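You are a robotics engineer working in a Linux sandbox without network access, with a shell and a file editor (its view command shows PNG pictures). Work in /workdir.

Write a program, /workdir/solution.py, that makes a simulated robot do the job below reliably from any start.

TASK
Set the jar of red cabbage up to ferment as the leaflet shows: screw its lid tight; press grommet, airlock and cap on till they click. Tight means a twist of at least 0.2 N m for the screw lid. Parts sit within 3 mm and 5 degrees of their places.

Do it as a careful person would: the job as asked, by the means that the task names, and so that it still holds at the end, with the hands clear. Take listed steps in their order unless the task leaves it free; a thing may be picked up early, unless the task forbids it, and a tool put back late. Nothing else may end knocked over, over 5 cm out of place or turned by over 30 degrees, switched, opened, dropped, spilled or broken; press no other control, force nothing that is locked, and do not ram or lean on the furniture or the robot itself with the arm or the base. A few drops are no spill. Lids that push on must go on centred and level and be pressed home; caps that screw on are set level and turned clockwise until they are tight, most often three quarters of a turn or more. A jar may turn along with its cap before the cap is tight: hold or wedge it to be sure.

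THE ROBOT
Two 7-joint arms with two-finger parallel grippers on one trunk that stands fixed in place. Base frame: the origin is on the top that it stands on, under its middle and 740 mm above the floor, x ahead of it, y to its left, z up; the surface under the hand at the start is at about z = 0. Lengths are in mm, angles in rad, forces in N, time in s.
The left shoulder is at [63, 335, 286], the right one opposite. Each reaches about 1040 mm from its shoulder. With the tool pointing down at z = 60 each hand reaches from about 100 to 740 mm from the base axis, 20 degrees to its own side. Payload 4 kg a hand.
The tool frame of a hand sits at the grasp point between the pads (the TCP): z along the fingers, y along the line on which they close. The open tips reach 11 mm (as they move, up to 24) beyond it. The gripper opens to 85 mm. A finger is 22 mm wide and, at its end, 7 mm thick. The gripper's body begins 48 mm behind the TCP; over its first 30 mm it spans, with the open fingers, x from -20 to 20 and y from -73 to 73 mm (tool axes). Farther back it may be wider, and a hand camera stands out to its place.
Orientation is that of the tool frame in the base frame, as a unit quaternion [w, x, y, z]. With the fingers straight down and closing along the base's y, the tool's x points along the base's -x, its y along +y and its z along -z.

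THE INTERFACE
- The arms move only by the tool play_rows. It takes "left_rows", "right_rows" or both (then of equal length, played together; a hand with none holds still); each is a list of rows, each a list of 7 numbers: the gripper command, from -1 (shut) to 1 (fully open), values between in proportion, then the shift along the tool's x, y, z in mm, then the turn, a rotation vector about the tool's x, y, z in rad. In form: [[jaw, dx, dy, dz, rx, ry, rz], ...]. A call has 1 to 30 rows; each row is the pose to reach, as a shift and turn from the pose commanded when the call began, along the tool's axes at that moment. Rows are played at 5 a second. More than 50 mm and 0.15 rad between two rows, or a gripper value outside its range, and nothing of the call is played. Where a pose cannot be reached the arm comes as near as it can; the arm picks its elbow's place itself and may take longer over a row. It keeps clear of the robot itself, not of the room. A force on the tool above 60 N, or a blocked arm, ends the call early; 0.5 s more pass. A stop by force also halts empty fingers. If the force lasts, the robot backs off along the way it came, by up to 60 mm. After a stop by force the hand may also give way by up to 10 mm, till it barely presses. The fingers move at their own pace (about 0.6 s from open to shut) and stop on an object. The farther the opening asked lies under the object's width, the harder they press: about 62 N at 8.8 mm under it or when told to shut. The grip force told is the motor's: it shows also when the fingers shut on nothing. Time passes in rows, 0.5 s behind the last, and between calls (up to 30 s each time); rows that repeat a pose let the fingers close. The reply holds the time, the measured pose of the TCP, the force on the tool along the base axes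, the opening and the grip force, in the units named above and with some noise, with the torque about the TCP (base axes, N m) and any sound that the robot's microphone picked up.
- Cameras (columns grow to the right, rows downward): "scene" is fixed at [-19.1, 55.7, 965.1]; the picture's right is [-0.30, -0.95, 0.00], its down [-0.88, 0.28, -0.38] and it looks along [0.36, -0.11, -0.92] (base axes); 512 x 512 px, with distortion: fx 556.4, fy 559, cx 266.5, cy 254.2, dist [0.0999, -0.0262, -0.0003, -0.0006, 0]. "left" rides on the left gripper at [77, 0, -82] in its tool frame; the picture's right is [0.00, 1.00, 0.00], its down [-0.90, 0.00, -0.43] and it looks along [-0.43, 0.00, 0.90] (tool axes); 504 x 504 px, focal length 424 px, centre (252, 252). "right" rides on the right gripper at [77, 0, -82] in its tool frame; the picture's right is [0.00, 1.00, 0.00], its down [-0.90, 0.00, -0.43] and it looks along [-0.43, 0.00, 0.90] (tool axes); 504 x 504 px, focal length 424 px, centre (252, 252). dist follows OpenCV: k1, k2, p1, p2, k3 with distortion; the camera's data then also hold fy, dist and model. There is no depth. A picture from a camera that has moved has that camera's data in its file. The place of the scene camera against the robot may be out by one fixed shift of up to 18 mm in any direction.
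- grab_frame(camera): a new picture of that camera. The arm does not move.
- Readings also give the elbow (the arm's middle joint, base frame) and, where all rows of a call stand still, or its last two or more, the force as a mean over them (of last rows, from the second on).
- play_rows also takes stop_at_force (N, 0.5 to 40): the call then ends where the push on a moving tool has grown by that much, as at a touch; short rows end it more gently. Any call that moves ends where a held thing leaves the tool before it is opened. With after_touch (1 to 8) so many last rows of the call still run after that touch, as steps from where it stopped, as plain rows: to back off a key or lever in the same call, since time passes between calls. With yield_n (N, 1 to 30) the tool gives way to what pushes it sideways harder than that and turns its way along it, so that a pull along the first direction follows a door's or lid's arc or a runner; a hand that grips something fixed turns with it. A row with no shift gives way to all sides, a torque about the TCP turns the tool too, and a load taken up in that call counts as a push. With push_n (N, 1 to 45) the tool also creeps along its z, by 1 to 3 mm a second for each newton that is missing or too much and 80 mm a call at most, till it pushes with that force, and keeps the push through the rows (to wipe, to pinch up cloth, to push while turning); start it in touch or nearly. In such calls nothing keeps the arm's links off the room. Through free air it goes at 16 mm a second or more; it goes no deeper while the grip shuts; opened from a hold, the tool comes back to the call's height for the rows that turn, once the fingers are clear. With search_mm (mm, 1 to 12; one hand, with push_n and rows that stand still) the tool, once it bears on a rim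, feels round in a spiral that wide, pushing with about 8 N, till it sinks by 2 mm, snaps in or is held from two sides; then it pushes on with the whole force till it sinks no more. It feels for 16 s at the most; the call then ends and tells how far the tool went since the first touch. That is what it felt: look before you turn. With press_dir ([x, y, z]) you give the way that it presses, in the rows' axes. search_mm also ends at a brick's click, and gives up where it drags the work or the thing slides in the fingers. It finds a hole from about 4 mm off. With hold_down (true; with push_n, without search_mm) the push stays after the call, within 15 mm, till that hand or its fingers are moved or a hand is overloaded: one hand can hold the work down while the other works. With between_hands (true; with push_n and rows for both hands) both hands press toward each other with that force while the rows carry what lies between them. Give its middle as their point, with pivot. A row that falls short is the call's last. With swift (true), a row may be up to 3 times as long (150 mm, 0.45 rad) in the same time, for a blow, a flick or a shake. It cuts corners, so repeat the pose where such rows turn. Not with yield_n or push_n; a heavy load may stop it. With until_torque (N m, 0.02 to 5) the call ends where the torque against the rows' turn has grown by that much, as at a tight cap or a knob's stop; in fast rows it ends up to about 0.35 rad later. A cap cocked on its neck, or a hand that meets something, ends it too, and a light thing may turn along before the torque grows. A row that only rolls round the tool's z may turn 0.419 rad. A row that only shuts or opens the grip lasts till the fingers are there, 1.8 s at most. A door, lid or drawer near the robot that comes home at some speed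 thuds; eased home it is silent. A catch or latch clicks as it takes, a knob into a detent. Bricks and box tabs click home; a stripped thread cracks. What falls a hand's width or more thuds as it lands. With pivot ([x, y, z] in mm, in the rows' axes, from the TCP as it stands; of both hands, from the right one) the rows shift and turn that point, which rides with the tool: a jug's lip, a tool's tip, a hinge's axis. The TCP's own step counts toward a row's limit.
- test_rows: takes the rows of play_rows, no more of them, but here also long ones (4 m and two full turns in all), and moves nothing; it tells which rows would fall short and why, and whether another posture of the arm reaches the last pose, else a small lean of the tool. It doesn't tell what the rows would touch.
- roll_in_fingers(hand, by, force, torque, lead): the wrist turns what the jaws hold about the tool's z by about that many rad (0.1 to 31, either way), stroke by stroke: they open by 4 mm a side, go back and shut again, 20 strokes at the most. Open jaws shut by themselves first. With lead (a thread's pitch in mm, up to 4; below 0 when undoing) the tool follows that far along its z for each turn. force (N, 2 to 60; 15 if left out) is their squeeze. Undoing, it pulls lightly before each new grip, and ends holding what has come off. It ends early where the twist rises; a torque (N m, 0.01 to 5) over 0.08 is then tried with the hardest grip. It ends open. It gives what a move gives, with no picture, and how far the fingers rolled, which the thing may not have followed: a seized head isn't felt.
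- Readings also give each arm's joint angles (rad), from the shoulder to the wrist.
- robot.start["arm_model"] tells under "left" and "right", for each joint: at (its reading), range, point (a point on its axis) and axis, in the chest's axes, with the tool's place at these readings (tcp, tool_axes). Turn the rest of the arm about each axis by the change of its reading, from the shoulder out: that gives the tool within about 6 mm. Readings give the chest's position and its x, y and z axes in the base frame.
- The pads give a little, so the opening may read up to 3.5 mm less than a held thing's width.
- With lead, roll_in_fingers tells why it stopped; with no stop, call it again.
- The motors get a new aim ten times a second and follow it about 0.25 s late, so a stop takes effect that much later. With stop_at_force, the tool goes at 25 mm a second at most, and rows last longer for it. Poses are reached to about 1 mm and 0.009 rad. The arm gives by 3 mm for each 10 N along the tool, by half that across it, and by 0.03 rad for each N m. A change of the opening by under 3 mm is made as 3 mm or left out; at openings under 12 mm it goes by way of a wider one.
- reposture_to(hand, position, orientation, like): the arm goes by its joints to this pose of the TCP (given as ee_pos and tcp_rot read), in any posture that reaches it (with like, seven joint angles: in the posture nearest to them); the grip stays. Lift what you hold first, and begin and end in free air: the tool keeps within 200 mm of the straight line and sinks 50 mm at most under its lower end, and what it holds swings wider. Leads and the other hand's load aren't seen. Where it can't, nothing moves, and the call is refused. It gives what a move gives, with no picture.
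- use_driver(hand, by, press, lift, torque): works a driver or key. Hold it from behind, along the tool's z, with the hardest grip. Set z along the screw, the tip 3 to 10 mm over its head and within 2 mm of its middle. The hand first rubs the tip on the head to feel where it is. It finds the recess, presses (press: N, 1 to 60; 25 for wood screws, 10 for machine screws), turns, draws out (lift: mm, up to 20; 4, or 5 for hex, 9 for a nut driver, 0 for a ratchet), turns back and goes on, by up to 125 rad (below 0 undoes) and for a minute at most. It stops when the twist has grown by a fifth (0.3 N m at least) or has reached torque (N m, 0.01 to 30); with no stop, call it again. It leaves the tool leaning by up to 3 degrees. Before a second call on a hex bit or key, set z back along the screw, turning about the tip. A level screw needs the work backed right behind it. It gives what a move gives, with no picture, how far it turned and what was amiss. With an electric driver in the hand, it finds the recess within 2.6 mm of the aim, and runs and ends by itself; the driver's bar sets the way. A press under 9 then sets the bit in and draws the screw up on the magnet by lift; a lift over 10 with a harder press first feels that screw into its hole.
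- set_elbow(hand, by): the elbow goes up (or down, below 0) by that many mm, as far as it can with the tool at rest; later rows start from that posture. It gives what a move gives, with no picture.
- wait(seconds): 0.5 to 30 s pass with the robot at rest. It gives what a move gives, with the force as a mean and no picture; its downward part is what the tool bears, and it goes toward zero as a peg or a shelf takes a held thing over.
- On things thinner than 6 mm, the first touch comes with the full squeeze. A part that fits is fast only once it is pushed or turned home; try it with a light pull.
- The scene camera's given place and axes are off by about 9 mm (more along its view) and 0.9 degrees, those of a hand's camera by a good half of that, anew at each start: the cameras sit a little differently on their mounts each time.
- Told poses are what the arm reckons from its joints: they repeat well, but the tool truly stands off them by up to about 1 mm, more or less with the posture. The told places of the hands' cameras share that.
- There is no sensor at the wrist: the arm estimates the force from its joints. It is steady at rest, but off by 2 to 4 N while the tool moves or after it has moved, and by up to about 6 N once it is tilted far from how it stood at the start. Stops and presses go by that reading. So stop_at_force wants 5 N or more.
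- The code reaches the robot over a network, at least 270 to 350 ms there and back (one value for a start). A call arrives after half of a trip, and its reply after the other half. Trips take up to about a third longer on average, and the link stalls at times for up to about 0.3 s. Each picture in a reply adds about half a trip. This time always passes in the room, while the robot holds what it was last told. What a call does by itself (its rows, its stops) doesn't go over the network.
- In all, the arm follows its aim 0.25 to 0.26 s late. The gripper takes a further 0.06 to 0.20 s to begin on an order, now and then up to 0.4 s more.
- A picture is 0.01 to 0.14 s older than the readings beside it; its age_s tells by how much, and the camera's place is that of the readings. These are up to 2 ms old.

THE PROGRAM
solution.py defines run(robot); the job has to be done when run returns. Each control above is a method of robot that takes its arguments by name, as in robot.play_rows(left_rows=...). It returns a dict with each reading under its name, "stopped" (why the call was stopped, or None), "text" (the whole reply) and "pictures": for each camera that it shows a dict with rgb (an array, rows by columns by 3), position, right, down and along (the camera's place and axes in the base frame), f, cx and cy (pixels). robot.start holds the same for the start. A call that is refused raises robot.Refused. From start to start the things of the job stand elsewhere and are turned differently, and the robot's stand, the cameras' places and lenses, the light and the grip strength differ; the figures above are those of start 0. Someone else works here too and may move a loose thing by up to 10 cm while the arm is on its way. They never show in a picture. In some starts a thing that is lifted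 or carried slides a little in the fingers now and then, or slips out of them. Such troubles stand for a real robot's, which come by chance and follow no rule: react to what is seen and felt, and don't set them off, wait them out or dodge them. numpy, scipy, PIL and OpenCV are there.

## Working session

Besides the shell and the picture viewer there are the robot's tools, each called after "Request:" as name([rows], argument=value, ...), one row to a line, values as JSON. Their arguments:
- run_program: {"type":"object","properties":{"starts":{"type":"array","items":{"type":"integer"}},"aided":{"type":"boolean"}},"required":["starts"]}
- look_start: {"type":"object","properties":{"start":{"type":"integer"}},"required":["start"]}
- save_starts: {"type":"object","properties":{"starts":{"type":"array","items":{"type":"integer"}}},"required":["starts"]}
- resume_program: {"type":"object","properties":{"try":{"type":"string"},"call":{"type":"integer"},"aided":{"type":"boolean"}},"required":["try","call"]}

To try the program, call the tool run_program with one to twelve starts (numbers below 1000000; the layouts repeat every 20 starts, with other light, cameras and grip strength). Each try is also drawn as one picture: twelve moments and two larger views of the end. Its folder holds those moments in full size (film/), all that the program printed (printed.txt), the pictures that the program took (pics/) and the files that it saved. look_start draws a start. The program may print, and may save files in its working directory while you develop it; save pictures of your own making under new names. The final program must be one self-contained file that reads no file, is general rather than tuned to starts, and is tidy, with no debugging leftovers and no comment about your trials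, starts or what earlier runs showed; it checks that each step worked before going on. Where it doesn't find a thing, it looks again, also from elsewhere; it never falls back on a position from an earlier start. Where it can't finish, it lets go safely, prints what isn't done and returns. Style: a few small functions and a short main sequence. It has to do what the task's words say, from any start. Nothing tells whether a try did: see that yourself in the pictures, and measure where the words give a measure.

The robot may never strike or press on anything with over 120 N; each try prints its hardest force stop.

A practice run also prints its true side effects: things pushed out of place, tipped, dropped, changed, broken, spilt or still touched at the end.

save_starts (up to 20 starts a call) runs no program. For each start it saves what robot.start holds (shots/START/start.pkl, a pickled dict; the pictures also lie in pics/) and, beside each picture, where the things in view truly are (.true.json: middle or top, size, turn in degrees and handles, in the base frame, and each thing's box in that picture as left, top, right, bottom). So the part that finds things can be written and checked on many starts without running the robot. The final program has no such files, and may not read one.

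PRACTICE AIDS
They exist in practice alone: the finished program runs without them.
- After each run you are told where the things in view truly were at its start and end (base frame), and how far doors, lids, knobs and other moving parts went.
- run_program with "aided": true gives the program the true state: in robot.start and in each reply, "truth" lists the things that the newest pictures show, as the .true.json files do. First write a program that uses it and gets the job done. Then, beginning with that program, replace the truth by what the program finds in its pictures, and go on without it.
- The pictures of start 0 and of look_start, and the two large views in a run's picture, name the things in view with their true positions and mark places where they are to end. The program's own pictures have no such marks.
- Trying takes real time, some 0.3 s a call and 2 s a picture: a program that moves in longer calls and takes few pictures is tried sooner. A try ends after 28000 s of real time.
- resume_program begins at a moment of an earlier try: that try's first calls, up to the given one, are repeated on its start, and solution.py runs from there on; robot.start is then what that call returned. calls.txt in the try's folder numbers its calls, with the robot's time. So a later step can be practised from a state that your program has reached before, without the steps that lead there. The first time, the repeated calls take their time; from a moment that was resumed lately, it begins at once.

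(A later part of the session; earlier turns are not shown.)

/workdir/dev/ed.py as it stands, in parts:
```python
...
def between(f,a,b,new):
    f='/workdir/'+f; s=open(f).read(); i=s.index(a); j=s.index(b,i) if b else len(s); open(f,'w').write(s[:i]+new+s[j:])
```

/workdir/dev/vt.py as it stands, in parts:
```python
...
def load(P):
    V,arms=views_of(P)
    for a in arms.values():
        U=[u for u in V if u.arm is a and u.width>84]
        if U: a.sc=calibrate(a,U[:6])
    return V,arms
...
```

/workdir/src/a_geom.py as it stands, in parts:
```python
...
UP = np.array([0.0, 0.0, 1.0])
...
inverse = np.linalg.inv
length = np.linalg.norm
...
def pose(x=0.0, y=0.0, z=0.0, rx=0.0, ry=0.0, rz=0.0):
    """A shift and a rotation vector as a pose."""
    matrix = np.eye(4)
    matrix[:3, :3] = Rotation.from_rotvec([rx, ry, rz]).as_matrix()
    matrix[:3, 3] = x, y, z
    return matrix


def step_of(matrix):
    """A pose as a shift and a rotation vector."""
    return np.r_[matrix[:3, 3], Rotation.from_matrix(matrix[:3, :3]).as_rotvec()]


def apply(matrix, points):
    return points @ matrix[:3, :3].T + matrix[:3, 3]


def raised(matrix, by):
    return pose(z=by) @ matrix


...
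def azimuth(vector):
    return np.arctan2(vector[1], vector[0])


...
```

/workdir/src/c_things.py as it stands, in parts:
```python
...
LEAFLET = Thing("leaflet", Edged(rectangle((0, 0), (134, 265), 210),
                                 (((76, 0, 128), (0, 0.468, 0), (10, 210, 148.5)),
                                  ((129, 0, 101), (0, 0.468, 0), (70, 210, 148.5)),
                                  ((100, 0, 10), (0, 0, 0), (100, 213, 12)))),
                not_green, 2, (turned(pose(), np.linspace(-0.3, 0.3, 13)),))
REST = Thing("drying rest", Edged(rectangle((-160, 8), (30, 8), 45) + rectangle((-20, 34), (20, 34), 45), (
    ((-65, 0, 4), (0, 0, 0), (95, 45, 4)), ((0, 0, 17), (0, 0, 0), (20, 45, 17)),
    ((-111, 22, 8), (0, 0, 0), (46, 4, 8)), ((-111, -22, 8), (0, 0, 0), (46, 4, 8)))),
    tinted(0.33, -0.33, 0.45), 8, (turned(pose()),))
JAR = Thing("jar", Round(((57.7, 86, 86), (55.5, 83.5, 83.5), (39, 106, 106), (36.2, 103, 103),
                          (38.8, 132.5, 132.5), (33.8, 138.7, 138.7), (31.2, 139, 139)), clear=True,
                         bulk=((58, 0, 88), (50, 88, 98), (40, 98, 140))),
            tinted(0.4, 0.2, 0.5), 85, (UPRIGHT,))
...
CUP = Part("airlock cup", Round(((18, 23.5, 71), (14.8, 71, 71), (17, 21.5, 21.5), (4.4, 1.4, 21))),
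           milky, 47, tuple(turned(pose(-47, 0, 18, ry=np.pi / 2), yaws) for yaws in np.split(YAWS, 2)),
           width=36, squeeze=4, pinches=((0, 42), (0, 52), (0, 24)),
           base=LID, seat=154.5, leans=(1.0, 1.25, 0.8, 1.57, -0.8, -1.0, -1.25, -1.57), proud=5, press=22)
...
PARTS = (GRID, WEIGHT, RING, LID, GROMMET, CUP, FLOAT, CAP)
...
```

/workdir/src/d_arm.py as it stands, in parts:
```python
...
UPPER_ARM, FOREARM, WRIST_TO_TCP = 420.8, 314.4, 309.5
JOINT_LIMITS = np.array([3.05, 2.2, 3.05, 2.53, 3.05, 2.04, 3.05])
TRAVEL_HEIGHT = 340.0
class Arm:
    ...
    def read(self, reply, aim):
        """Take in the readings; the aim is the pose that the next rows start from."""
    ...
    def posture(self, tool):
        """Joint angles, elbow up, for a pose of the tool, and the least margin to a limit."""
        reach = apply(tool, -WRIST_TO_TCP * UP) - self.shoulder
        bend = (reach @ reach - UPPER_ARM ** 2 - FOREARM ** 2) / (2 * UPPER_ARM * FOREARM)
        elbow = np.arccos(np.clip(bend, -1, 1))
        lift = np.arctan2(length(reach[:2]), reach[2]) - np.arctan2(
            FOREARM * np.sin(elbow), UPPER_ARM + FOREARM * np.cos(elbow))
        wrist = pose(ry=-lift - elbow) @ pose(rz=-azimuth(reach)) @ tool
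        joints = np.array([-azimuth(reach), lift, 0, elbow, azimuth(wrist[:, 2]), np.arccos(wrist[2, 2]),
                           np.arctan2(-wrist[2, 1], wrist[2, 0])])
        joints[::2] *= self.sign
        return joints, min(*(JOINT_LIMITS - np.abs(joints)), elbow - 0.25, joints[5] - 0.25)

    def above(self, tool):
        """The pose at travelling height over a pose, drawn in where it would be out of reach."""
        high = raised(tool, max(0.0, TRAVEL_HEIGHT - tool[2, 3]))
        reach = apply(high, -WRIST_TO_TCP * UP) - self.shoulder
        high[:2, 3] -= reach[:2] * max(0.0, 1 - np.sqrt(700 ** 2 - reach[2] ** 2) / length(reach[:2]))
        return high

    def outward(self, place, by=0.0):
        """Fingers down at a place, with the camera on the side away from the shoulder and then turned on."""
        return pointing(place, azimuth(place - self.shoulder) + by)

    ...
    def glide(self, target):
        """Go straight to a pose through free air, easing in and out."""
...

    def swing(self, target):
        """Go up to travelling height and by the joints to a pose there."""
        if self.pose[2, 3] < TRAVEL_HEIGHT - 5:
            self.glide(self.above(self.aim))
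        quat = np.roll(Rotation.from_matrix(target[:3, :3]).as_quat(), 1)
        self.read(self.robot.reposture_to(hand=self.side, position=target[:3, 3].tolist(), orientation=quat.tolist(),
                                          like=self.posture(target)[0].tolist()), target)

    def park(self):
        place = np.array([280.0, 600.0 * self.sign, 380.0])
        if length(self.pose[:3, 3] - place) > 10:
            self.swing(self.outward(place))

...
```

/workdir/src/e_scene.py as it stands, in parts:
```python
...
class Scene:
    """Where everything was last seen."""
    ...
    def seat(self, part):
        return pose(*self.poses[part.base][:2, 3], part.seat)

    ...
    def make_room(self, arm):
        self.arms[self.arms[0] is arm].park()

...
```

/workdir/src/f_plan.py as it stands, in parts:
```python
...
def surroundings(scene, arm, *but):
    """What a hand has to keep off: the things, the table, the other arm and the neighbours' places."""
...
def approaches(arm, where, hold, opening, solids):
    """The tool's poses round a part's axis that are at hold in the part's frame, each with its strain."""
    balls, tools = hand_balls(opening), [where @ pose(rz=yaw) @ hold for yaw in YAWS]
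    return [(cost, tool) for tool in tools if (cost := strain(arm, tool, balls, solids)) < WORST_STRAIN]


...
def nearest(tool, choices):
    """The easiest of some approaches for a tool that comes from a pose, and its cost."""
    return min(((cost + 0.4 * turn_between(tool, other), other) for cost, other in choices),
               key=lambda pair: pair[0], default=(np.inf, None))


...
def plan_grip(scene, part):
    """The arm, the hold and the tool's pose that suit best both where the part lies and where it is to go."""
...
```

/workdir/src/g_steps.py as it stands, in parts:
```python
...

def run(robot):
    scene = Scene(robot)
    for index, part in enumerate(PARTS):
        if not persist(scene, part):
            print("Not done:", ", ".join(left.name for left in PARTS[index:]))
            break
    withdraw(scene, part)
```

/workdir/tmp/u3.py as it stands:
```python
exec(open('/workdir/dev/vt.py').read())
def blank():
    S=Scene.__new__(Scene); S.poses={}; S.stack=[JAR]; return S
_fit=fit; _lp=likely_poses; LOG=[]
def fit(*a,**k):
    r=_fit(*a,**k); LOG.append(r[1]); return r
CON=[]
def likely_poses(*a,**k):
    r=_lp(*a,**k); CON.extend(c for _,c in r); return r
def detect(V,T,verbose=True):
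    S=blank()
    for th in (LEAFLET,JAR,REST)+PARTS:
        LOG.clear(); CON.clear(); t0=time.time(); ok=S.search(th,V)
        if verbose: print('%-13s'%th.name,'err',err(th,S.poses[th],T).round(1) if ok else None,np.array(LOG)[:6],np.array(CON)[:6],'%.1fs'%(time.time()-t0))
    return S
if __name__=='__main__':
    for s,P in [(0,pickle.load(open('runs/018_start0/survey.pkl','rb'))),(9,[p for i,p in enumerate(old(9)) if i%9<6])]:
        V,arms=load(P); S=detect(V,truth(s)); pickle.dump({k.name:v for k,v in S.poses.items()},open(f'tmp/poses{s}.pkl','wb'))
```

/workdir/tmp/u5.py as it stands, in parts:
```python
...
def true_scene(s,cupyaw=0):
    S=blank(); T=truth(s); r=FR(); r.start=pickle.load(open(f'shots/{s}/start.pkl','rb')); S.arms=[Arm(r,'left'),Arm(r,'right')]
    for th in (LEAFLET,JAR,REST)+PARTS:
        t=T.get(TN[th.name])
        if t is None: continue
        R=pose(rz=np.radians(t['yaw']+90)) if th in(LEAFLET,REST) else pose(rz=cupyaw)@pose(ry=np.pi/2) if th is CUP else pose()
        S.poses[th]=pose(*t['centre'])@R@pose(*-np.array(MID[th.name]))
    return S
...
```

```bash
cd /workdir; for s in 7 8 9; do echo == $s; grep -A22 -m1 '>> take  airlock cup' runs/035_start$s/log.txt | grep -v search | sed 's/  */ /g' | cut -c1-130 | uniq -f2 | head -24; done; for s in 7 8 9 10; do grep -e '!!' runs/035_start$s/log.txt | head -3; done; tail -5 runs/035_start7/calls.txt | cut -c1-300
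```

```text
== 7
222 578 >> take airlock cup
223 581 . play r [332.6 -30.6 339.8] F [-1.6 0.7 -1.7] Tz -0.22 w 85.2 g0 q [-0.1 -0. ] 
224 584 . repo r [171.4 233.6 340.1] F [ 0.2 -1.2 -0.8] Tz -0.11 w 85.2 g0 q [-0.1 0.4] 
225 587 . play r [177.2 250.6 123.5] F [-0.8 -1. 1.5] Tz -0.06 w 50.4 g0 q [-0.1 0.5] 
226 587 fit pic40 airlock cup 0.59 moved [0. 1.3 0. ] tilt 90.0 err [ 1.3 -0. 0. ] true [174.0, 239.0, 18.0] tilt 90
226 587 fit pic40 airlock cup 0.38 moved [0.8 1.8 0. ] tilt 90.0 err [-1.4 23.2 0. ] true [174.0, 239.0, 18.0] tilt 90
226 587 fit pic40 airlock cup 0.59 moved [0. 1.3 0. ] tilt 90.0 err [ 1.3 -0. 0. ] true [174.0, 239.0, 18.0] tilt 90
227 590 . play r [177.5 251.8 63.6] F [-0.9 1.1 1.3] Tz -0.11 w 50.4 g0 q [-0. 0.5] 
228 590 fit pic41 airlock cup 0.59 moved [-0. -0.6 0. ] tilt 90.0 err [ 1.3 -0.6 0. ] true [174.0, 239.0, 18.0] tilt 90
228 590 fit pic41 airlock cup 0.43 moved [-0.1 -0.1 0. ] tilt 90.0 err [-1.4 22.7 0. ] true [174.0, 239.0, 18.0] tilt 90
228 590 fit pic41 airlock cup 0.59 moved [ 0. -0.6 0. ] tilt 90.0 err [ 1.3 -0.6 0. ] true [174.0, 239.0, 18.0] tilt 90
229 592 . play r [178.3 251. 61.6] F [-0.7 0.8 -0.4] Tz -0.12 w 50.4 g0 q [-0. 0.5] 
230 595 . play r [177.8 251.4 33.6] F [-0.2 1.3 0.5] Tz -0.09 w 50.4 g0 q [-0. 0.6] stop 
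231 597 . play r [177.8 251.1 34.4] F [ 0.2 0.5 -0.8] Tz -0.12 w 36.0 g18 q [-0. 0.6] 
232 599 . play r [178. 251.2 124.5] F [ 1.4 -0.1 -0.3] Tz -0.13 w 36.0 g18 q [-0. 0.5] 
232 599 >> set_on right airlock cup
233 602 . play r [172.4 233.6 340. ] F [-1. 0.4 -0.6] Tz -0.11 w 36.0 g18 q [-0. 0.4] 
234 602 REFUSED reposture_to it found no way there; nothing moved
234 602 >> set_on right airlock cup
235 602 REFUSED reposture_to it found no way there; nothing moved
235 602 >> set_on right airlock cup
236 602 REFUSED reposture_to it found no way there; nothing moved
236 602 >> put_back right airlock cup
== 8
261 714 >> take airlock cup
262 717 . play r [322.9 -74.6 340.1] F [-0.3 1.4 -1.6] Tz -0.08 w 85.3 g0 q [-0. 0.] 
263 720 . repo r [173.6 83.5 340.1] F [-0.5 2.3 -1.7] Tz 0.1 w 85.3 g0 q [-0. 0.1] 
264 723 . play r [174. 82.8 123.2] F [ 0.1 2.1 -1.8] Tz -0.04 w 50.4 g0 q [-0. 0.1] 
265 723 fit pic54 airlock cup 0.57 moved [-0.1 -0.5 0. ] tilt 90.0 err [ 0.8 -0.8 0. ] true [171.0, 66.0, 18.0] tilt 90
265 723 fit pic54 airlock cup 0.41 moved [ 0.2 -0. 0. ] tilt 90.0 err [ 3.4 22.5 0. ] true [171.0, 66.0, 18.0] tilt 90
265 723 fit pic54 airlock cup 0.57 moved [-0.1 -0.5 0. ] tilt 90.0 err [ 0.8 -0.8 0. ] true [171.0, 66.0, 18.0] tilt 90
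266 725 . play r [173.6 82.6 63.5] F [-0.6 1.8 -1.2] Tz 0.06 w 50.4 g0 q [-0. 0.1] 
267 725 fit pic55 airlock cup 0.58 moved [-0. -0.1 0. ] tilt 90.0 err [ 0.7 -1. 0. ] true [171.0, 66.0, 18.0] tilt 90
267 725 fit pic55 airlock cup 0.46 moved [0.1 0.5 0. ] tilt 90.0 err [ 3.3 22.5 0. ] true [171.0, 66.0, 18.0] tilt 90
267 725 fit pic55 airlock cup 0.58 moved [-0. -0.1 0. ] tilt 90.0 err [ 0.7 -1. 0. ] true [171.0, 66.0, 18.0] tilt 90
268 728 . play r [173.6 82.8 61.5] F [-0.9 1.1 -1.4] Tz 0.05 w 50.4 g0 q [-0. 0.1] 
269 730 . play r [173.5 81.9 33.9] F [ 0.9 1.2 -1.3] Tz -0.05 w 50.4 g0 q [-0. 0.1] stop 
270 732 . play r [173.4 82. 34.1] F [ 0.8 1. -1.4] Tz -0.05 w 35.1 g18 q [-0. 0.1] 
271 735 . play r [173.4 82. 124. ] F [ 0.1 1.2 -1.9] Tz -0.01 w 35.1 g18 q [-0. 0.1] 
271 735 >> set_on right airlock cup
272 738 . play r [173.9 81.8 340.4] F [-0.1 2. -3. ] Tz 0.0 w 35.1 g18 q [-0. 0.1] 
273 738 REFUSED reposture_to it found no way there; nothing moved
273 738 >> set_on right airlock cup
274 738 REFUSED reposture_to it found no way there; nothing moved
274 738 >> set_on right airlock cup
275 738 REFUSED reposture_to it found no way there; nothing moved
275 738 >> put_back right airlock cup
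== 9
226 591 >> take airlock cup
227 595 . play r [307.3 48.9 340. ] F [ 1. 0.8 -1.3] Tz -0.07 w 84.8 g0 q [-0. -0.] 
228 598 . repo r [193.3 339.4 339.5] F [-0.1 1. -0.9] Tz -0.08 w 84.8 g0 q [-0. -0.1] 
229 601 . play r [193.5 340.1 124. ] F [ 0.4 0.8 -0.8] Tz -0.07 w 50.0 g0 q [-0.1 -0. ] 
230 601 fit pic40 airlock cup 0.50 moved [-0.7 0.2 0. ] tilt 90.0 err [0.6 0.4 0. ] true [195.0, 357.0, 18.0] tilt 90
230 601 fit pic40 airlock cup 0.38 moved [-1.2 -0.1 0. ] tilt 90.0 err [ -8.8 -21. 0. ] true [195.0, 357.0, 18.0] tilt 90
230 601 fit pic40 airlock cup 0.50 moved [-0.7 0.2 0. ] tilt 90.0 err [0.6 0.4 0. ] true [195.0, 357.0, 18.0] tilt 90
231 604 . play r [192.2 340.1 63.1] F [-0.4 0.2 -0.9] Tz -0.13 w 50.0 g0 q [-0.1 0. ] 
232 604 fit pic41 airlock cup 0.49 moved [ 0.4 -0.3 0. ] tilt 90.0 err [0.9 0.1 0. ] true [195.0, 357.0, 18.0] tilt 90
232 604 fit pic41 airlock cup 0.40 moved [1.2 1.5 0. ] tilt 90.0 err [ -7.5 -19.1 0. ] true [195.0, 357.0, 18.0] tilt 90
232 604 fit pic41 airlock cup 0.49 moved [ 0.4 -0.3 0. ] tilt 90.0 err [0.9 0.1 0. ] true [195.0, 357.0, 18.0] tilt 90
233 606 . play r [192.5 339.4 61.1] F [ 0.1 1. -0.8] Tz -0.05 w 50.0 g0 q [-0.1 0. ] 
234 608 . play r [192.9 339.7 33.5] F [0.1 1.5 0.4] Tz -0.01 w 50.0 g0 q [-0.1 0. ] stop 
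235 610 . play r [192.9 339.8 33.7] F [-0.2 1.2 0.8] Tz -0.03 w 35.9 g17 q [-0.1 0. ] 
236 612 . play r [192.4 339.7 123.3] F [ 0.5 -0.2 -1.9] Tz -0.07 w 35.9 g17 q [-0.1 -0. ] 
236 612 >> set_on right airlock cup
237 615 . play r [192.5 339.8 340.6] F [-0.6 -0.5 -1.7] Tz -0.08 w 35.9 g17 q [-0. -0.1] 
238 615 REFUSED reposture_to it found no way there; nothing moved
238 615 >> set_on right airlock cup
239 615 REFUSED reposture_to it found no way there; nothing moved
239 615 >> set_on right airlock cup
240 615 REFUSED reposture_to it found no way there; nothing moved
240 615 >> put_back right airlock cup
266   661 !! take the airlock cup is not where it was
 35   132 !! take the press grid is not where it was
259 661.1 s play_rows
260 661.5 s grab_frame
261 664.7 s play_rows
262 667.5 s play_rows
263 673.9 s reposture_to
```

```bash
cd /workdir && cat dev/elib.py dev/exp.sh && python - <<'EOF'
import sys; sys.path.insert(0,'dev'); from ed import *
sub('src/d_arm.py','''        joints = np.array([-azimuth(reach), lift, 0, elbow, azimuth(wrist[:, 2]), np.arccos(wrist[2, 2]),
                           np.arctan2(-wrist[2, 1], wrist[2, 0])])
        joints[::2] *= self.sign
        return joints, min(*(JOINT_LIMITS - np.abs(joints)), elbow - 0.25, joints[5] - 0.25)''','''        way = np.copysign(1, wrist[0, 2])
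        joints = np.array([-azimuth(reach), lift, 0, elbow, azimuth(way * wrist[:, 2]), way * np.arccos(wrist[2, 2]),
                           np.arctan2(-way * wrist[2, 1], way * wrist[2, 0])])
        joints[::2] *= self.sign
        return joints, min(*(JOINT_LIMITS - np.abs(joints)), elbow - 0.25, abs(joints[5]) - 0.25)''')
between('src/d_arm.py','    def swing(self','    def park(','''    def swing(self, target, splits=2):
        """Go up to travelling height and by the joints to a pose there, in halves if that is refused."""
        if self.pose[2, 3] < TRAVEL_HEIGHT - 5:
            self.glide(self.above(self.aim))
        quat = np.roll(Rotation.from_matrix(target[:3, :3]).as_quat(), 1)
        try:
            self.read(self.robot.reposture_to(hand=self.side, position=target[:3, 3].tolist(), orientation=quat.tolist(),
                                              like=self.posture(target)[0].tolist()), target)
        except self.robot.Refused:
            if not splits:
                raise
            for stop in self.above(self.aim @ pose(*step_of(inverse(self.aim) @ target) / 2)), target:
                self.swing(stop, splits - 1)

''')
EOF
cat > tmp/u16.py <<'EOF'
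exec(open('/workdir/tmp/u5.py').read().split("if __name__=='__main__':\n  for s")[0])
cases=[]
for s in range(20):
    out=[]
    for cy in np.arange(8)*np.pi/4+0.2+s*0.3:
        S=true_scene(s,cy); S.misses=[]
        for p in PARTS[:5]:
            S.poses[p]=S.seat(p); S.stack.append(p)
        p=CUP
        try: arm,hold,tool=plan_grip(S,p)
        except Trouble: out.append('NONE'); continue
        c2,t2=nearest(tool,approaches(arm,S.seat(p),hold,p.width+8,surroundings(S,arm,p,*S.stack)))
        look=raised(t2,175-154.5+16)@pose(y=60); way=[arm.above(tool),arm.above(look),look,t2]; Q=[arm.posture(w) for w in way]
        cross=len({np.sign(q[0][5]) for q in Q[1:]})>1
        cases.append((s,arm.side,way,[q[0] for q in Q])); out.append('%s%+.1f %4.1f %4.1f%s%s'%(arm.side[0],np.arctan2(hold[0,2],-hold[2,2]),Q[1][0][4],Q[1][0][5],'X'*cross,'!'*bool(min(q[1] for q in Q)<0.02)))
    print(s,'|'.join(out),flush=True)
pickle.dump(cases,open('tmp/cupcases.pkl','wb'))
EOF
timeout 560 python tmp/u16.py
```

```text
import pickle
np.set_printoptions(suppress=True, precision=1, linewidth=200)
def TR(robot, arm):
    t = robot.grab_frame(camera=arm.side)['truth']; t = t.get('things', t) if isinstance(t, dict) else t
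    return {x['name']: x for x in t if 'centre' in x}
#!/bin/sh
cd /workdir; cat src/[a-g]_*.py dev/elib.py $1 > solution.py
0 l-1.2  1.2  1.5|r-1.6  1.2  1.7|r-1.6  1.2  1.7|l+1.6  1.4 -1.5|r+1.2  0.7  1.9|l+1.0 -1.1  1.2|l+1.2 -1.6  1.2X|l-1.6  1.3  1.7
1 l+1.0  0.9  1.6|l+1.2  1.1  1.7|r+1.2  0.8  1.8|r+1.2  0.8  1.8|r+1.0  0.7  1.7|l+1.2 -1.1  1.5|r+1.2  0.8  1.8|r+1.2  0.8  1.8
2 l+1.0  1.0  1.5|r+1.6  1.2  1.7|r+1.6  1.2  1.7|r+1.0 -0.8  1.9|r+1.2  0.9  1.8|l+1.0 -0.9  1.5|r+1.2  1.1  1.6|l+1.0  1.0  1.5
3 l+1.2 -0.9  1.7|r+1.6  1.2  1.8|r+1.6  1.2  1.8|r+1.2  1.0  1.6|r+1.2  1.0  1.6|r+1.2  1.0  1.6|r+1.2  1.0  1.6|l+1.0  0.9  1.5
4 r+1.6  1.0  1.9|r-1.6  1.2  1.8|r-1.6  1.2  2.0|r+1.6  1.0  1.9|l+1.0 -0.9  1.4|r+1.0  0.8  1.7|r+1.0  0.9  1.5|l+1.0  0.9  1.5
5 r+1.6  0.9  1.9|r+1.2  0.8  1.8|r+1.2  0.8  1.8|r+1.2  0.8  1.8|l+1.0 -1.0  1.3|r+1.2  0.8  1.8|r+1.6  0.9  1.9|l+1.2  1.1  1.7
6 l+1.2 -1.1  1.5|r+1.2  0.8  1.8|r+1.0  0.7  1.7|l+1.0 -1.0  1.4|r+1.0  0.7  1.7|r+1.2  0.8  1.8|l+1.2  1.1  1.7|l+1.0  0.9  1.6
7 r-1.6  1.2  1.9|r+1.2  0.9  1.7|r+1.0  0.8  1.6|l+1.0 -1.0  1.4|r+1.2  0.9  1.7|l+1.0  1.0  1.5|l+1.0  1.0  1.5|r+1.6  1.0  1.9
8 r+1.0  0.9  1.4|l-1.2 -1.2  1.5|l+1.2 -1.2  1.5|l+1.2 -1.2  1.5|r+1.6  1.0  1.8|l+1.0  1.0  1.3|r+1.2  0.9  1.7|r+1.2  0.9  1.7
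9 r-1.6  1.3  1.8|r-1.6  1.3  1.8|r-1.2  1.1  1.6|r+1.2  1.0  1.6|l+1.0  1.0  1.5|l+1.0  1.0  1.5|l+1.2 -0.9  1.7|r-1.6  1.3  1.8
10 r+1.2  0.8  1.8|l-1.6 -1.4  1.7|l+1.2 -1.2  1.5|r+1.0  0.7  1.7|r+1.0  0.7  1.7|r+1.2  0.8  1.8|r+1.6  0.9  1.9|r+1.2  0.8  1.8
11 r+1.0  0.7  1.8|l+1.0 -1.0  1.4|r+1.2  0.9  1.7|r+1.2  0.9  1.7|l+1.0  1.0  1.5|r+1.6  1.0  1.8|r+1.6  1.0  1.8|r+1.2  0.9  1.7
12 r+1.6  1.0  1.8!|l+1.0 -1.0  1.4|r+1.0  0.8  1.6|l+1.0  1.1  1.3|l+1.0  1.0  1.5|r+1.2  0.9  1.7|r+1.2  0.9  1.7|r+1.0  0.7  1.7
13 l+1.2 -1.3  1.4|l+1.6  1.5 -1.6|l-1.6  1.3  1.7|l-1.6  1.3  1.7|r+1.6  0.7  2.0|r+1.2  0.7  1.9|r+1.0  0.6  1.8|l+1.6  1.5 -1.6
14 l+1.2 -1.1  1.5|r+1.2  0.9  1.7|r-1.2  1.0  1.7|l-1.2  1.3  1.4|l+1.2  1.3  1.4|r+1.0  1.0  1.4|r+1.0  0.7  1.7|r+1.2  0.9  1.7
15 r+1.2  0.9  1.7|r+1.0  0.8  1.6|l+1.0  1.0  1.5|l+1.0  1.0  1.5|l+1.2  1.1  1.6|r+1.6  1.0  1.9|r+1.6  1.0  1.9|r+1.0  0.8  1.6
16 r+1.2  0.9  1.7|r+1.6  0.9  1.9|l+1.0  0.9  1.6|r+1.6  0.9  1.9|r+1.6  0.9  1.9|r+1.2  0.9  1.7|r+1.0  0.7  1.8|l+1.0 -1.0  1.4
17 l+1.6  1.3  1.8|l-1.6 -1.5  1.6|r+1.2  0.9  1.7|r+1.0  0.8  1.6|r+1.2  0.9  1.7|l-1.2 -1.2  1.5|l+1.2 -1.2  1.5|l+1.2 -1.2  1.5
18 r+1.0  0.6  1.8|l+1.2  1.2  1.5|l+1.0  1.0  1.4|NONE|r+1.6  0.7  1.9|r+1.0  0.6  1.8|l+1.6  1.4 -1.5|l+1.2 -1.6  1.2X
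19 r+1.0  0.5  1.8|r+1.2  0.6  1.9|l-1.6  1.2  1.7|l+1.6  1.3  1.8|l+1.0 -0.8  1.6|l+1.2 -1.3  1.4|l-1.6  1.2  1.7|l-1.6  1.2  1.7
```

```bash
cd /workdir && python - <<'EOF'
import sys; sys.path.insert(0,'dev'); from ed import *
sub('src/d_arm.py','''        way = np.copysign(1, wrist[0, 2])
        joints = np.array([-azimuth(reach), lift, 0, elbow, azimuth(way * wrist[:, 2]), way * np.arccos(wrist[2, 2]),
                           np.arctan2(-way * wrist[2, 1], way * wrist[2, 0])])
        joints[::2] *= self.sign
        return joints, min(*(JOINT_LIMITS - np.abs(joints)), elbow - 0.25, abs(joints[5]) - 0.25)''','''        joints = np.array([-azimuth(reach), lift, 0, elbow, azimuth(wrist[:, 2]), np.arccos(wrist[2, 2]),
                           np.arctan2(-wrist[2, 1], wrist[2, 0])])
        joints[::2] *= self.sign
        return joints, min(*(JOINT_LIMITS - np.abs(joints)), elbow - 0.25, joints[5] - 0.25)''')
EOF
cat > tmp/u17.py <<'EOF'
exec(open('/workdir/tmp/u5.py').read().split("if __name__=='__main__':\n  for s")[0])
S=true_scene(0); A={a.side:a for a in S.arms}
def fk(arm,q):
    q=q.copy(); q[::2]*=arm.sign
    return pose(*arm.shoulder)@pose(rz=-q[0])@pose(ry=q[1])@pose(z=UPPER_ARM)@pose(ry=q[3])@pose(z=FOREARM)@pose(rz=q[4])@pose(ry=q[5])@pose(z=WRIST_TO_TCP)
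def dev(arm,a,b):
    qa,qb=arm.posture(a)[0],arm.posture(b)[0]; P=np.array([fk(arm,qa+(qb-qa)*t)[:3,3] for t in np.linspace(0,1,21)]); L=np.linspace(P[0],P[-1],60)
    return length(P[:,None]-L,axis=2).min(1).max(),min(a[2,3],b[2,3])-P[:,2].min(),length(P[-1]-b[:3,3])
C=pickle.load(open('tmp/cupcases.pkl','rb')); R=[]
for s,side,way,Q in C:
    a=A[side]; d=dev(a,way[0],way[1]); h=a.above(way[0]@pose(*step_of(inverse(way[0])@way[1])/2)); d1,d2=dev(a,way[0],h),dev(a,h,way[1])
    R.append([*d,max(d1[0],d2[0]),max(d1[1],d2[1]),a.posture(h)[1],s])
R=np.array(R); print(np.percentile(R,[0,5,50,75,90,100],axis=0)); print((R[:,1]>50).mean(),(R[:,0]>200).mean(),(R[:,5]<0).mean())
print(R[np.isin(R[:,6],(7,8))])
pick=list(np.argsort(-R[:,1])[:4])+list(np.argsort(-R[:,0])[:3])+list(np.argsort(R[:,5])[:4])+list(np.argsort(-R[:,4])[:3])+[58,65,72]
open('dev/e30.py','w').write('CASES='+repr([(C[i][1],[step_of(w).round(4).tolist() for w in C[i][2][:2]]) for i in dict.fromkeys(pick)])+'''
def run(robot):
    S=Scene(robot); A={a.side:a for a in S.arms}; f=robot.reposture_to; n=[0,0]
    class R:
        Refused=robot.Refused; play_rows=staticmethod(robot.play_rows)
        def reposture_to(s,**k):
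            n[0]+=1; r=f(**k); n[1]+=1; return r
    for a in S.arms: a.robot=R()
    for side,way in CASES:
        a=A[side]; S.make_room(a); out=[]
        for w in [pose(*way[0]),pose(*way[1]),a.outward(np.r_[way[1][:2],340.])]:
            n[:]=0,0
            try: a.swing(w); out.append('%d/%d q3 %.1f e%.0f'%(n[1],n[0],a.posture(a.pose)[0][0]-a.posture(w)[0][0],length((a.pose-w)[:3,3])))
            except Exception as e: out.append('FAIL %d/%d %s'%(n[1],n[0],str(e)[:40]))
        print(side[0],out)
''')
EOF
python tmp/u17.py && dev/exp.sh dev/e30.py && python -c "import solution; print(len(solution.CASES))"
```

```text
[[  8.28  -0.     0.     5.62   2.77  -0.42   0.  ]
 [ 27.14  14.91   0.    10.89   6.36  -0.08   0.9 ]
 [ 82.58  55.43   0.    27.1   20.59   0.56   9.  ]
 [ 98.25  76.4    0.    32.04  24.47   0.66  14.  ]
 [110.44  83.61   0.    37.32  32.55   0.72  17.  ]
 [135.7  108.59   0.    62.06  59.7    0.78  19.  ]]
0.5660377358490566 0.0 0.09433962264150944
[[ 71.67  69.08   0.    20.87  20.36   0.68   7.  ]
 [ 52.28  52.24   0.    18.42  14.84   0.1    7.  ]
 [ 35.46  34.     0.    12.82  10.7   -0.01   7.  ]
 [ 95.23  36.05   0.    30.82  16.9    0.65   7.  ]
 [ 95.38  84.83   0.    27.05  23.47   0.43   7.  ]
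 [106.86  27.82   0.    31.71  16.96   0.69   7.  ]
 [123.08  33.92   0.    36.18  17.45   0.62   7.  ]
 [ 82.09  78.92   0.    27.46  26.05   0.72   7.  ]
 [  8.28   0.     0.     6.73   3.77   0.61   8.  ]
 [ 90.48  51.09   0.    26.54  22.62   0.75   8.  ]
 [ 52.61  36.26   0.    22.51  13.14   0.66   8.  ]
 [ 53.86  35.04   0.    26.02  18.27   0.65   8.  ]
 [ 82.58  72.2    0.    25.79  22.01   0.41   8.  ]
 [108.66  62.56   0.    33.73  23.29   0.75   8.  ]
 [ 49.85  39.15   0.    18.73  18.15   0.59   8.  ]
 [ 33.42  29.     0.    14.07  14.06   0.63   8.  ]]
16
```

```bash
cd /workdir && python - <<'EOF'
import sys; sys.path.insert(0,'dev'); from ed import *
sub('src/d_arm.py','''    def above(self, tool):''','''    def tool_at(self, joints):
        yaw, lift, _, elbow, twist, bend, roll = joints * self.sign ** np.arange(1, 8)
        return (pose(*self.shoulder, rz=-yaw) @ pose(ry=lift) @ pose(z=UPPER_ARM, ry=elbow)
                @ pose(z=FOREARM, rz=twist) @ pose(ry=bend) @ pose(z=WRIST_TO_TCP, rz=roll + np.pi))

    def above(self, tool):''')
sub('src/d_arm.py','''            for stop in self.above(self.aim @ pose(*step_of(inverse(self.aim) @ target) / 2)), target:
''','''            for stop in self.above(self.tool_at((self.posture(self.aim)[0] + self.posture(target)[0]) / 2)), target:
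''')
sub('tmp/u17.py',"h=a.above(way[0]@pose(*step_of(inverse(way[0])@way[1])/2))","h=a.above(a.tool_at((a.posture(way[0])[0]+a.posture(way[1])[0])/2)); assert np.allclose(a.tool_at(a.posture(way[1])[0]),way[1],atol=1e-6)")
sub('tmp/u17.py',"print(R[np.isin(R[:,6],(7,8))])","")
EOF
python tmp/u17.py && dev/exp.sh dev/e30.py && python -c "import solution; print(len(solution.CASES))"
```

```text
[[  8.28  -0.     0.     2.82  -0.    -0.04   0.  ]
 [ 27.14  14.91   0.     7.45   5.49   0.05   0.9 ]
 [ 82.58  55.43   0.    26.2   18.84   0.29   9.  ]
 [ 98.25  76.4    0.    32.35  23.63   0.36  14.  ]
 [110.44  83.61   0.    38.48  26.1    0.43  17.  ]
 [135.7  108.59   0.    57.52  34.6    0.66  19.  ]]
0.5660377358490566 0.0 0.006289308176100629
15
```

Request:
run_program(starts=[7], aided=true)

```text
start 7: the program ran to its end; ended at 360 s after 61 calls; force stops 0; side effects: none; picture: runs/036_start7/film.png
truly, at the start (base frame, mm): jar of red cabbage middle [332.0, -30.0, 70.0], turned -96.0 degrees; press grid middle [327.0, -224.0, 16.0], turned 162.0 degrees; stoneware weight middle [454.0, -225.0, 13.0], turned 5.0 degrees; sealing ring middle [191.0, 99.0, 19.0], turned -89.0 degrees; float middle [351.0, 204.0, 17.0], turned -148.0 degrees; screw lid middle [161.0, -118.0, 22.0], turned -126.0 degrees; grommet middle [302.0, 75.0, 36.0], turned -89.0 degrees; airlock cup middle [174.0, 239.0, 18.0], turned 97.0 degrees; airlock cap middle [273.0, 218.0, 8.0], turned 98.0 degrees; leaflet middle [529.0, 80.0, 133.0], turned -90.0 degrees; drying rest middle [236.0, 100.0, 17.0], turned -89.0 degrees; leaflet middle [721.0, 130.0, 133.0], turned 90.0 degrees
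truly, at the end (base frame, mm): jar of red cabbage middle [332.0, -30.0, 70.0], turned -96.0 degrees; press grid middle [327.0, -224.0, 16.0], turned 162.0 degrees; stoneware weight middle [454.0, -225.0, 13.0], turned 5.0 degrees; sealing ring middle [191.0, 99.0, 19.0], turned -89.0 degrees; float middle [351.0, 204.0, 17.0], turned -148.0 degrees; screw lid middle [161.0, -118.0, 22.0], turned -126.0 degrees; grommet middle [302.0, 75.0, 36.0], turned -89.0 degrees; airlock cup middle [174.0, 239.0, 18.0], turned 97.0 degrees; airlock cap middle [273.0, 218.0, 8.0], turned 98.0 degrees; drying rest middle [236.0, 100.0, 17.0], turned -89.0 degrees; leaflet middle [529.0, 80.0, 133.0], turned -90.0 degrees
r ['1/1 q3 -0.0 e1', '1/1 q3 -0.0 e0', '1/1 q3 0.0 e1']
r ['1/1 q3 0.0 e0', '1/1 q3 -0.0 e1', '1/1 q3 0.0 e1']
r ['1/1 q3 0.0 e0', '1/1 q3 0.0 e1', '1/1 q3 0.0 e0']
r ['1/1 q3 0.0 e0', '1/1 q3 -0.0 e1', '1/1 q3 -0.0 e0']
l ['1/1 q3 0.0 e0', '1/1 q3 0.0 e0', '1/1 q3 0.0 e1']
l ['1/1 q3 0.0 e0', '1/1 q3 0.0 e1', '1/1 q3 0.0 e1']
l ['1/1 q3 -0.0 e1', '1/1 q3 0.0 e1', '1/1 q3 -0.0 e0']
r ['1/1 q3 0.0 e1', 'FAIL 2/5 it found no way there; nothing moved', '1/1 q3 0.0 e1']
r ['1/1 q3 0.0 e0', 'FAIL 2/5 it found no way there; nothing moved', '1/1 q3 -0.0 e1']
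r ['1/1 q3 0.0 e1', '1/1 q3 0.0 e0', '1/1 q3 -0.0 e1']
l ['1/1 q3 0.0 e1', '1/1 q3 -0.0 e1', '1/1 q3 0.0 e1']
l ['1/1 q3 -0.0 e1', '1/1 q3 0.0 e1', '1/1 q3 -0.0 e1']
r ['1/1 q3 -0.0 e0', '1/1 q3 -0.0 e1', '1/1 q3 -0.0 e1']
l ['1/1 q3 0.0 e1', '1/1 q3 0.0 e1', '1/1 q3 0.0 e0']
r ['1/1 q3 -0.0 e0', '1/1 q3 -0.0 e0', '1/1 q3 -0.0 e0']
```

```bash
cd /workdir; cat > tmp/u18.py <<'EOF'
exec(open('/workdir/tmp/u5.py').read().split("if __name__=='__main__':\n  for s")[0])
S=true_scene(0); A={a.side:a for a in S.arms}
exec(open('dev/e30.py').read().split('\n')[0])
for i,(side,way) in enumerate(CASES):
    a=A[side]; w=pose(*way[1]); print(i,side[0],w[:3,3].round(),'wrist',apply(w,-309.5*UP).round(),a.posture(w)[0].round(2),'%.2f'%a.posture(w)[1])
m=pickle.load(open('shots/0/start.pkl','rb'))['arm_model']['right']
print([j['range'] for j in (m['joints'] if isinstance(m,dict) and 'joints' in m else m)])
EOF
python tmp/u18.py; sed -n 1,200p runs/036_start7/calls.txt | tail -3
```

```text
0 r [253. -50. 340.] wrist [-15. 105. 340.] [ 1.74  0.71 -0.    1.87  0.96  1.92 -2.69] 0.12
1 r [306. 110. 340.] wrist [  7. 190. 340.] [ 1.67  0.83 -0.    1.57  1.3   1.81  0.71] 0.23
2 r [269.  10. 340.] wrist [-29.  90. 340.] [ 1.78  0.69 -0.    1.91  1.16  1.81 -2.65] 0.23
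3 r [253. -50. 340.] wrist [-15. 105. 340.] [ 1.74  0.71 -0.    1.87  0.96  1.92 -2.69] 0.12
4 l [231. -82. 340.] wrist [311. 216. 340.] [ 0.42  0.53  0.    2.41 -1.73  1.54  2.94] 0.11
5 l [334. -92. 340.] wrist [  82. -159.  507.] [ 1.52  0.52  0.    1.52  0.97  1.48 -2.08] 0.56
6 l [223. -60. 340.] wrist [353. 166. 507.] [ 0.51  0.21  0.    2.02 -1.09  1.25  2.15] 0.51
7 r [225. -90. 340.] wrist [-43.  65. 340.] [ 1.83  0.66 -0.    1.98  0.85  1.91 -2.78] 0.13
8 r [225. -90. 340.] wrist [-43.  65. 340.] [ 1.83  0.66 -0.    1.98  0.85  1.91 -2.78] 0.13
9 r [313.  54. 340.] wrist [ 45. 209. 340.] [ 1.6   0.85 -0.    1.5   1.16  1.95  0.7 ] 0.09
10 l [224. -66. 340.] wrist [304. 232. 340.] [ 0.38  0.52  0.    2.45 -1.69  1.55  2.97] 0.08
11 l [224. -66. 340.] wrist [304. 232. 340.] [ 0.38  0.52  0.    2.45 -1.69  1.55  2.97] 0.08
12 r [290. -75. 340.] wrist [ 64.  55. 507.] [ 1.56  0.31 -0.    1.87  0.82  1.6  -2.34] 0.44
13 l [381. -89. 340.] wrist [528. 165. 438.] [ 0.34  0.62  0.    1.6  -1.21  1.52 -0.9 ] 0.52
14 r [306. 110. 340.] wrist [  7. 190. 340.] [ 1.67  0.83 -0.    1.57  1.3   1.81  0.71] 0.23
53 346.9 s reposture_to
54 354.6 s reposture_to
55 359.4 s reposture_toTraceback (most recent call last):
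  File "/workdir/tmp/u18.py", line 7, in <module>
    print([j['range'] for j in (m['joints'] if isinstance(m,dict) and 'joints' in m else m)])
           ~^^^^^^^^^
TypeError: string indices must be integers, not 'str'
```

```bash
cd /workdir && cat > tmp/u19.py <<'EOF'
exec(open('/workdir/tmp/u5.py').read().split("if __name__=='__main__':\n  for s")[0])
BY={t.name:t for t in (LEAFLET,JAR,REST)+PARTS}
for run,s in (('035_start7',7),('035_start8',8),('035_start9',9),('035_start10',10),('034_start6',6)):
    P=pickle.load(open(f'runs/{run}/pics.pkl','rb')); p=[p for p in P if any(f[0]=='airlock cup' for f in p.get('fits',[]))][0]
    S=true_scene(s); S.poses={BY[n]:w for n,w in p['poses'].items()}; S.stack=[BY[n] for n in p['stack']]; S.misses=[]
    arm,hold,tool=plan_grip(S,CUP); c2,t2=nearest(tool,approaches(arm,S.seat(CUP),hold,44,surroundings(S,arm,CUP,*S.stack)))
    look=raised(t2,175-154.5+16)@pose(y=60)
    for w in (arm.above(tool),arm.above(look)): print(run,arm.side[0],w[:3,3].round(),'wrist',apply(w,-309.5*UP).round(),arm.posture(w)[0].round(2),'%.2f'%arm.posture(w)[1])
m=pickle.load(open('shots/0/start.pkl','rb'))['arm_model']['right']; print(str(m)[:900])
EOF
python tmp/u19.py
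```

```text
035_start7 r [172. 233. 340.] wrist [251. 243. 639.] [ 1.25  0.77 -0.    0.63 -0.24  1.85  0.39] 0.19
035_start7 r [289. -74. 340.] wrist [ 21.  81. 340.] [ 1.67  0.67 -0.    1.97  1.01  1.85 -2.72] 0.19
035_start8 r [174.  83. 340.] wrist [184. 180. 634.] [ 1.33  0.52 -0.    1.1   0.04  1.84  0.14] 0.20
035_start8 r [ 279. -118.  340.] wrist [ 25.  29. 438.] [ 1.67  0.38 -0.    2.05  0.89  1.69 -2.58] 0.35
035_start9 r [193. 340. 340.] wrist [224. 220. 624.] [ 1.28  0.66 -0.    0.89 -0.22  1.24 -0.13] 0.64
035_start9 r [308. 110. 340.] wrist [ 24. 186. 438.] [ 1.64  0.66 -0.    1.51  1.12  1.64  0.89] 0.40
035_start10 r [120. 128. 340.] wrist [274. 193. 600.] [ 1.18  0.64 -0.    1.   -0.41  1.9  -0.84] 0.14
035_start10 r [234. -95. 340.] wrist [  9.  35. 507.] [ 1.71  0.27 -0.    1.92  0.73  1.68 -2.44] 0.36
034_start6 r [331. 229. 340.] wrist [440. 102. 600.] [ 0.85  0.67 -0.    0.95 -0.57  1.46 -1.66] 0.58
034_start6 r [243. -74. 340.] wrist [ 17.  57. 507.] [ 1.68  0.31 -0.    1.86  0.75  1.67 -2.41] 0.37
{'at': [1.85912, -0.66706, 1.23779, 1.72631, 0.62692, 1.64899, 2.49722], 'range': [[-3.05433, 3.05433], [-2.19911, 2.19911], [-3.05433, 3.05433], [0.03491, 2.53073], [-3.05433, 3.05433], [-2.04204, 2.04204], [-3.05433, 3.05433]], 'point': [[60.0, -330.0, -128.3], [65.2, -328.5, 0.0], [108.3, -451.5, 165.3], [141.9, -572.3, 334.3], [304.4, -443.2, 354.3], [388.6, -379.4, 362.6], [388.5, -379.3, 195.2]], 'axis': [[0.0, 0.0, 1.0], [-0.9587, -0.2843, 0.0], [-0.1759, 0.5932, -0.7856], [-0.5245, 0.6188, 0.5847], [-0.7957, -0.6006, -0.0782], [-0.6024, 0.7982, -0.0001], [-0.0001, 0.0001, 1.0]], 'slides': [False, False, False, False, False, False, False], 'tcp': [388.5, -379.3, 53.1], 'tool_axes': [[-1.0, -0.0022, -0.0001], [-0.0022, 1.0, -0.0001], [0.0001, -0.0001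, -1.0]]}
```

```bash
cd /workdir && cat >> tmp/u19.py <<'EOF'
EOF
python - <<'EOF'
s=open('/workdir/tmp/u19.py').read()
s=s.replace("for run,s in (","CS=[]\nfor run,s in (").replace("    for w in (arm.above(tool),arm.above(look)): print","    CS.append((arm.side,[step_of(w).round(4).tolist() for w in (arm.above(tool),arm.above(look))]))\n    if 0: print")
s=s.split("m=pickle")[0]+'''
exec(open('dev/e30.py').read().split('\\n')[0])
open('dev/e31.py','w').write('CASES='+repr(CS[:3]+[CASES[7]])+"""
def run(robot):
    S=Scene(robot); A={a.side:a for a in S.arms}; f=robot.reposture_to; n=[0,0]
    class R:
        Refused=robot.Refused; play_rows=staticmethod(robot.play_rows)
        def reposture_to(s,**k):
            n[0]+=1; r=f(**k); n[1]+=1; return r
    for a in S.arms: a.robot=R()
    for side,way in CASES:
        a=A[side]; S.make_room(a); out=[]
        for w in [pose(*way[0]),pose(*way[1])]:
            n[:]=0,0
            try: a.swing(w); out.append('%d/%d'%(n[1],n[0]))
            except Exception as e:
                out.append('FAIL %d/%d at %s'%(n[1],n[0],a.posture(a.pose)[0]))
                rows=[[0,*map(float,r)] for r in np.linspace(0,step_of(inverse(a.aim)@w),11)[1:]]
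                out.append(robot.test_rows(right_rows=rows)['text'][:600])
        print(side[0],out)
""")
'''
open('/workdir/tmp/u19.py','w').write(s)
EOF
python tmp/u19.py && dev/exp.sh dev/e31.py && python -c "import solution; print(len(solution.CASES))"
```

```text
4
```

Request:
run_program(starts=[7], aided=true)

```text
start 7: the program ran to its end; ended at 71 s after 15 calls; force stops 0; side effects: none; picture: runs/037_start7/film.png
truly, at the start (base frame, mm): jar of red cabbage middle [332.0, -30.0, 70.0], turned -96.0 degrees; press grid middle [327.0, -224.0, 16.0], turned 162.0 degrees; stoneware weight middle [454.0, -225.0, 13.0], turned 5.0 degrees; sealing ring middle [191.0, 99.0, 19.0], turned -89.0 degrees; float middle [351.0, 204.0, 17.0], turned -148.0 degrees; screw lid middle [161.0, -118.0, 22.0], turned -126.0 degrees; grommet middle [302.0, 75.0, 36.0], turned -89.0 degrees; airlock cup middle [174.0, 239.0, 18.0], turned 97.0 degrees; airlock cap middle [273.0, 218.0, 8.0], turned 98.0 degrees; leaflet middle [529.0, 80.0, 133.0], turned -90.0 degrees; drying rest middle [236.0, 100.0, 17.0], turned -89.0 degrees; leaflet middle [721.0, 130.0, 133.0], turned 90.0 degrees
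truly, at the end (base frame, mm): jar of red cabbage middle [332.0, -30.0, 70.0], turned -96.0 degrees; press grid middle [327.0, -224.0, 16.0], turned 162.0 degrees; stoneware weight middle [454.0, -225.0, 13.0], turned 5.0 degrees; sealing ring middle [191.0, 99.0, 19.0], turned -89.0 degrees; float middle [351.0, 204.0, 17.0], turned -148.0 degrees; screw lid middle [161.0, -118.0, 22.0], turned -126.0 degrees; grommet middle [302.0, 75.0, 36.0], turned -89.0 degrees; airlock cap middle [273.0, 218.0, 8.0], turned 98.0 degrees; drying rest middle [236.0, 100.0, 17.0], turned -89.0 degrees; leaflet middle [529.0, 80.0, 133.0], turned -90.0 degrees
r ['1/1', '1/1']
r ['1/1', '1/1']
r ['1/1', '1/1']
r ['1/1', 'FAIL 2/5 at [ 1.7  0.6 -0.   1.6  0.7  2.  -2.3]', "right hand would fall short: row 10 (row 10: the arm would meet the robot's body; short by 4.0 mm and 0.052 rad; no clear posture reaches the last pose from here; it does with the tool turned by [-0.087, -0.157, -0.192] rad about the base axes)"]
```

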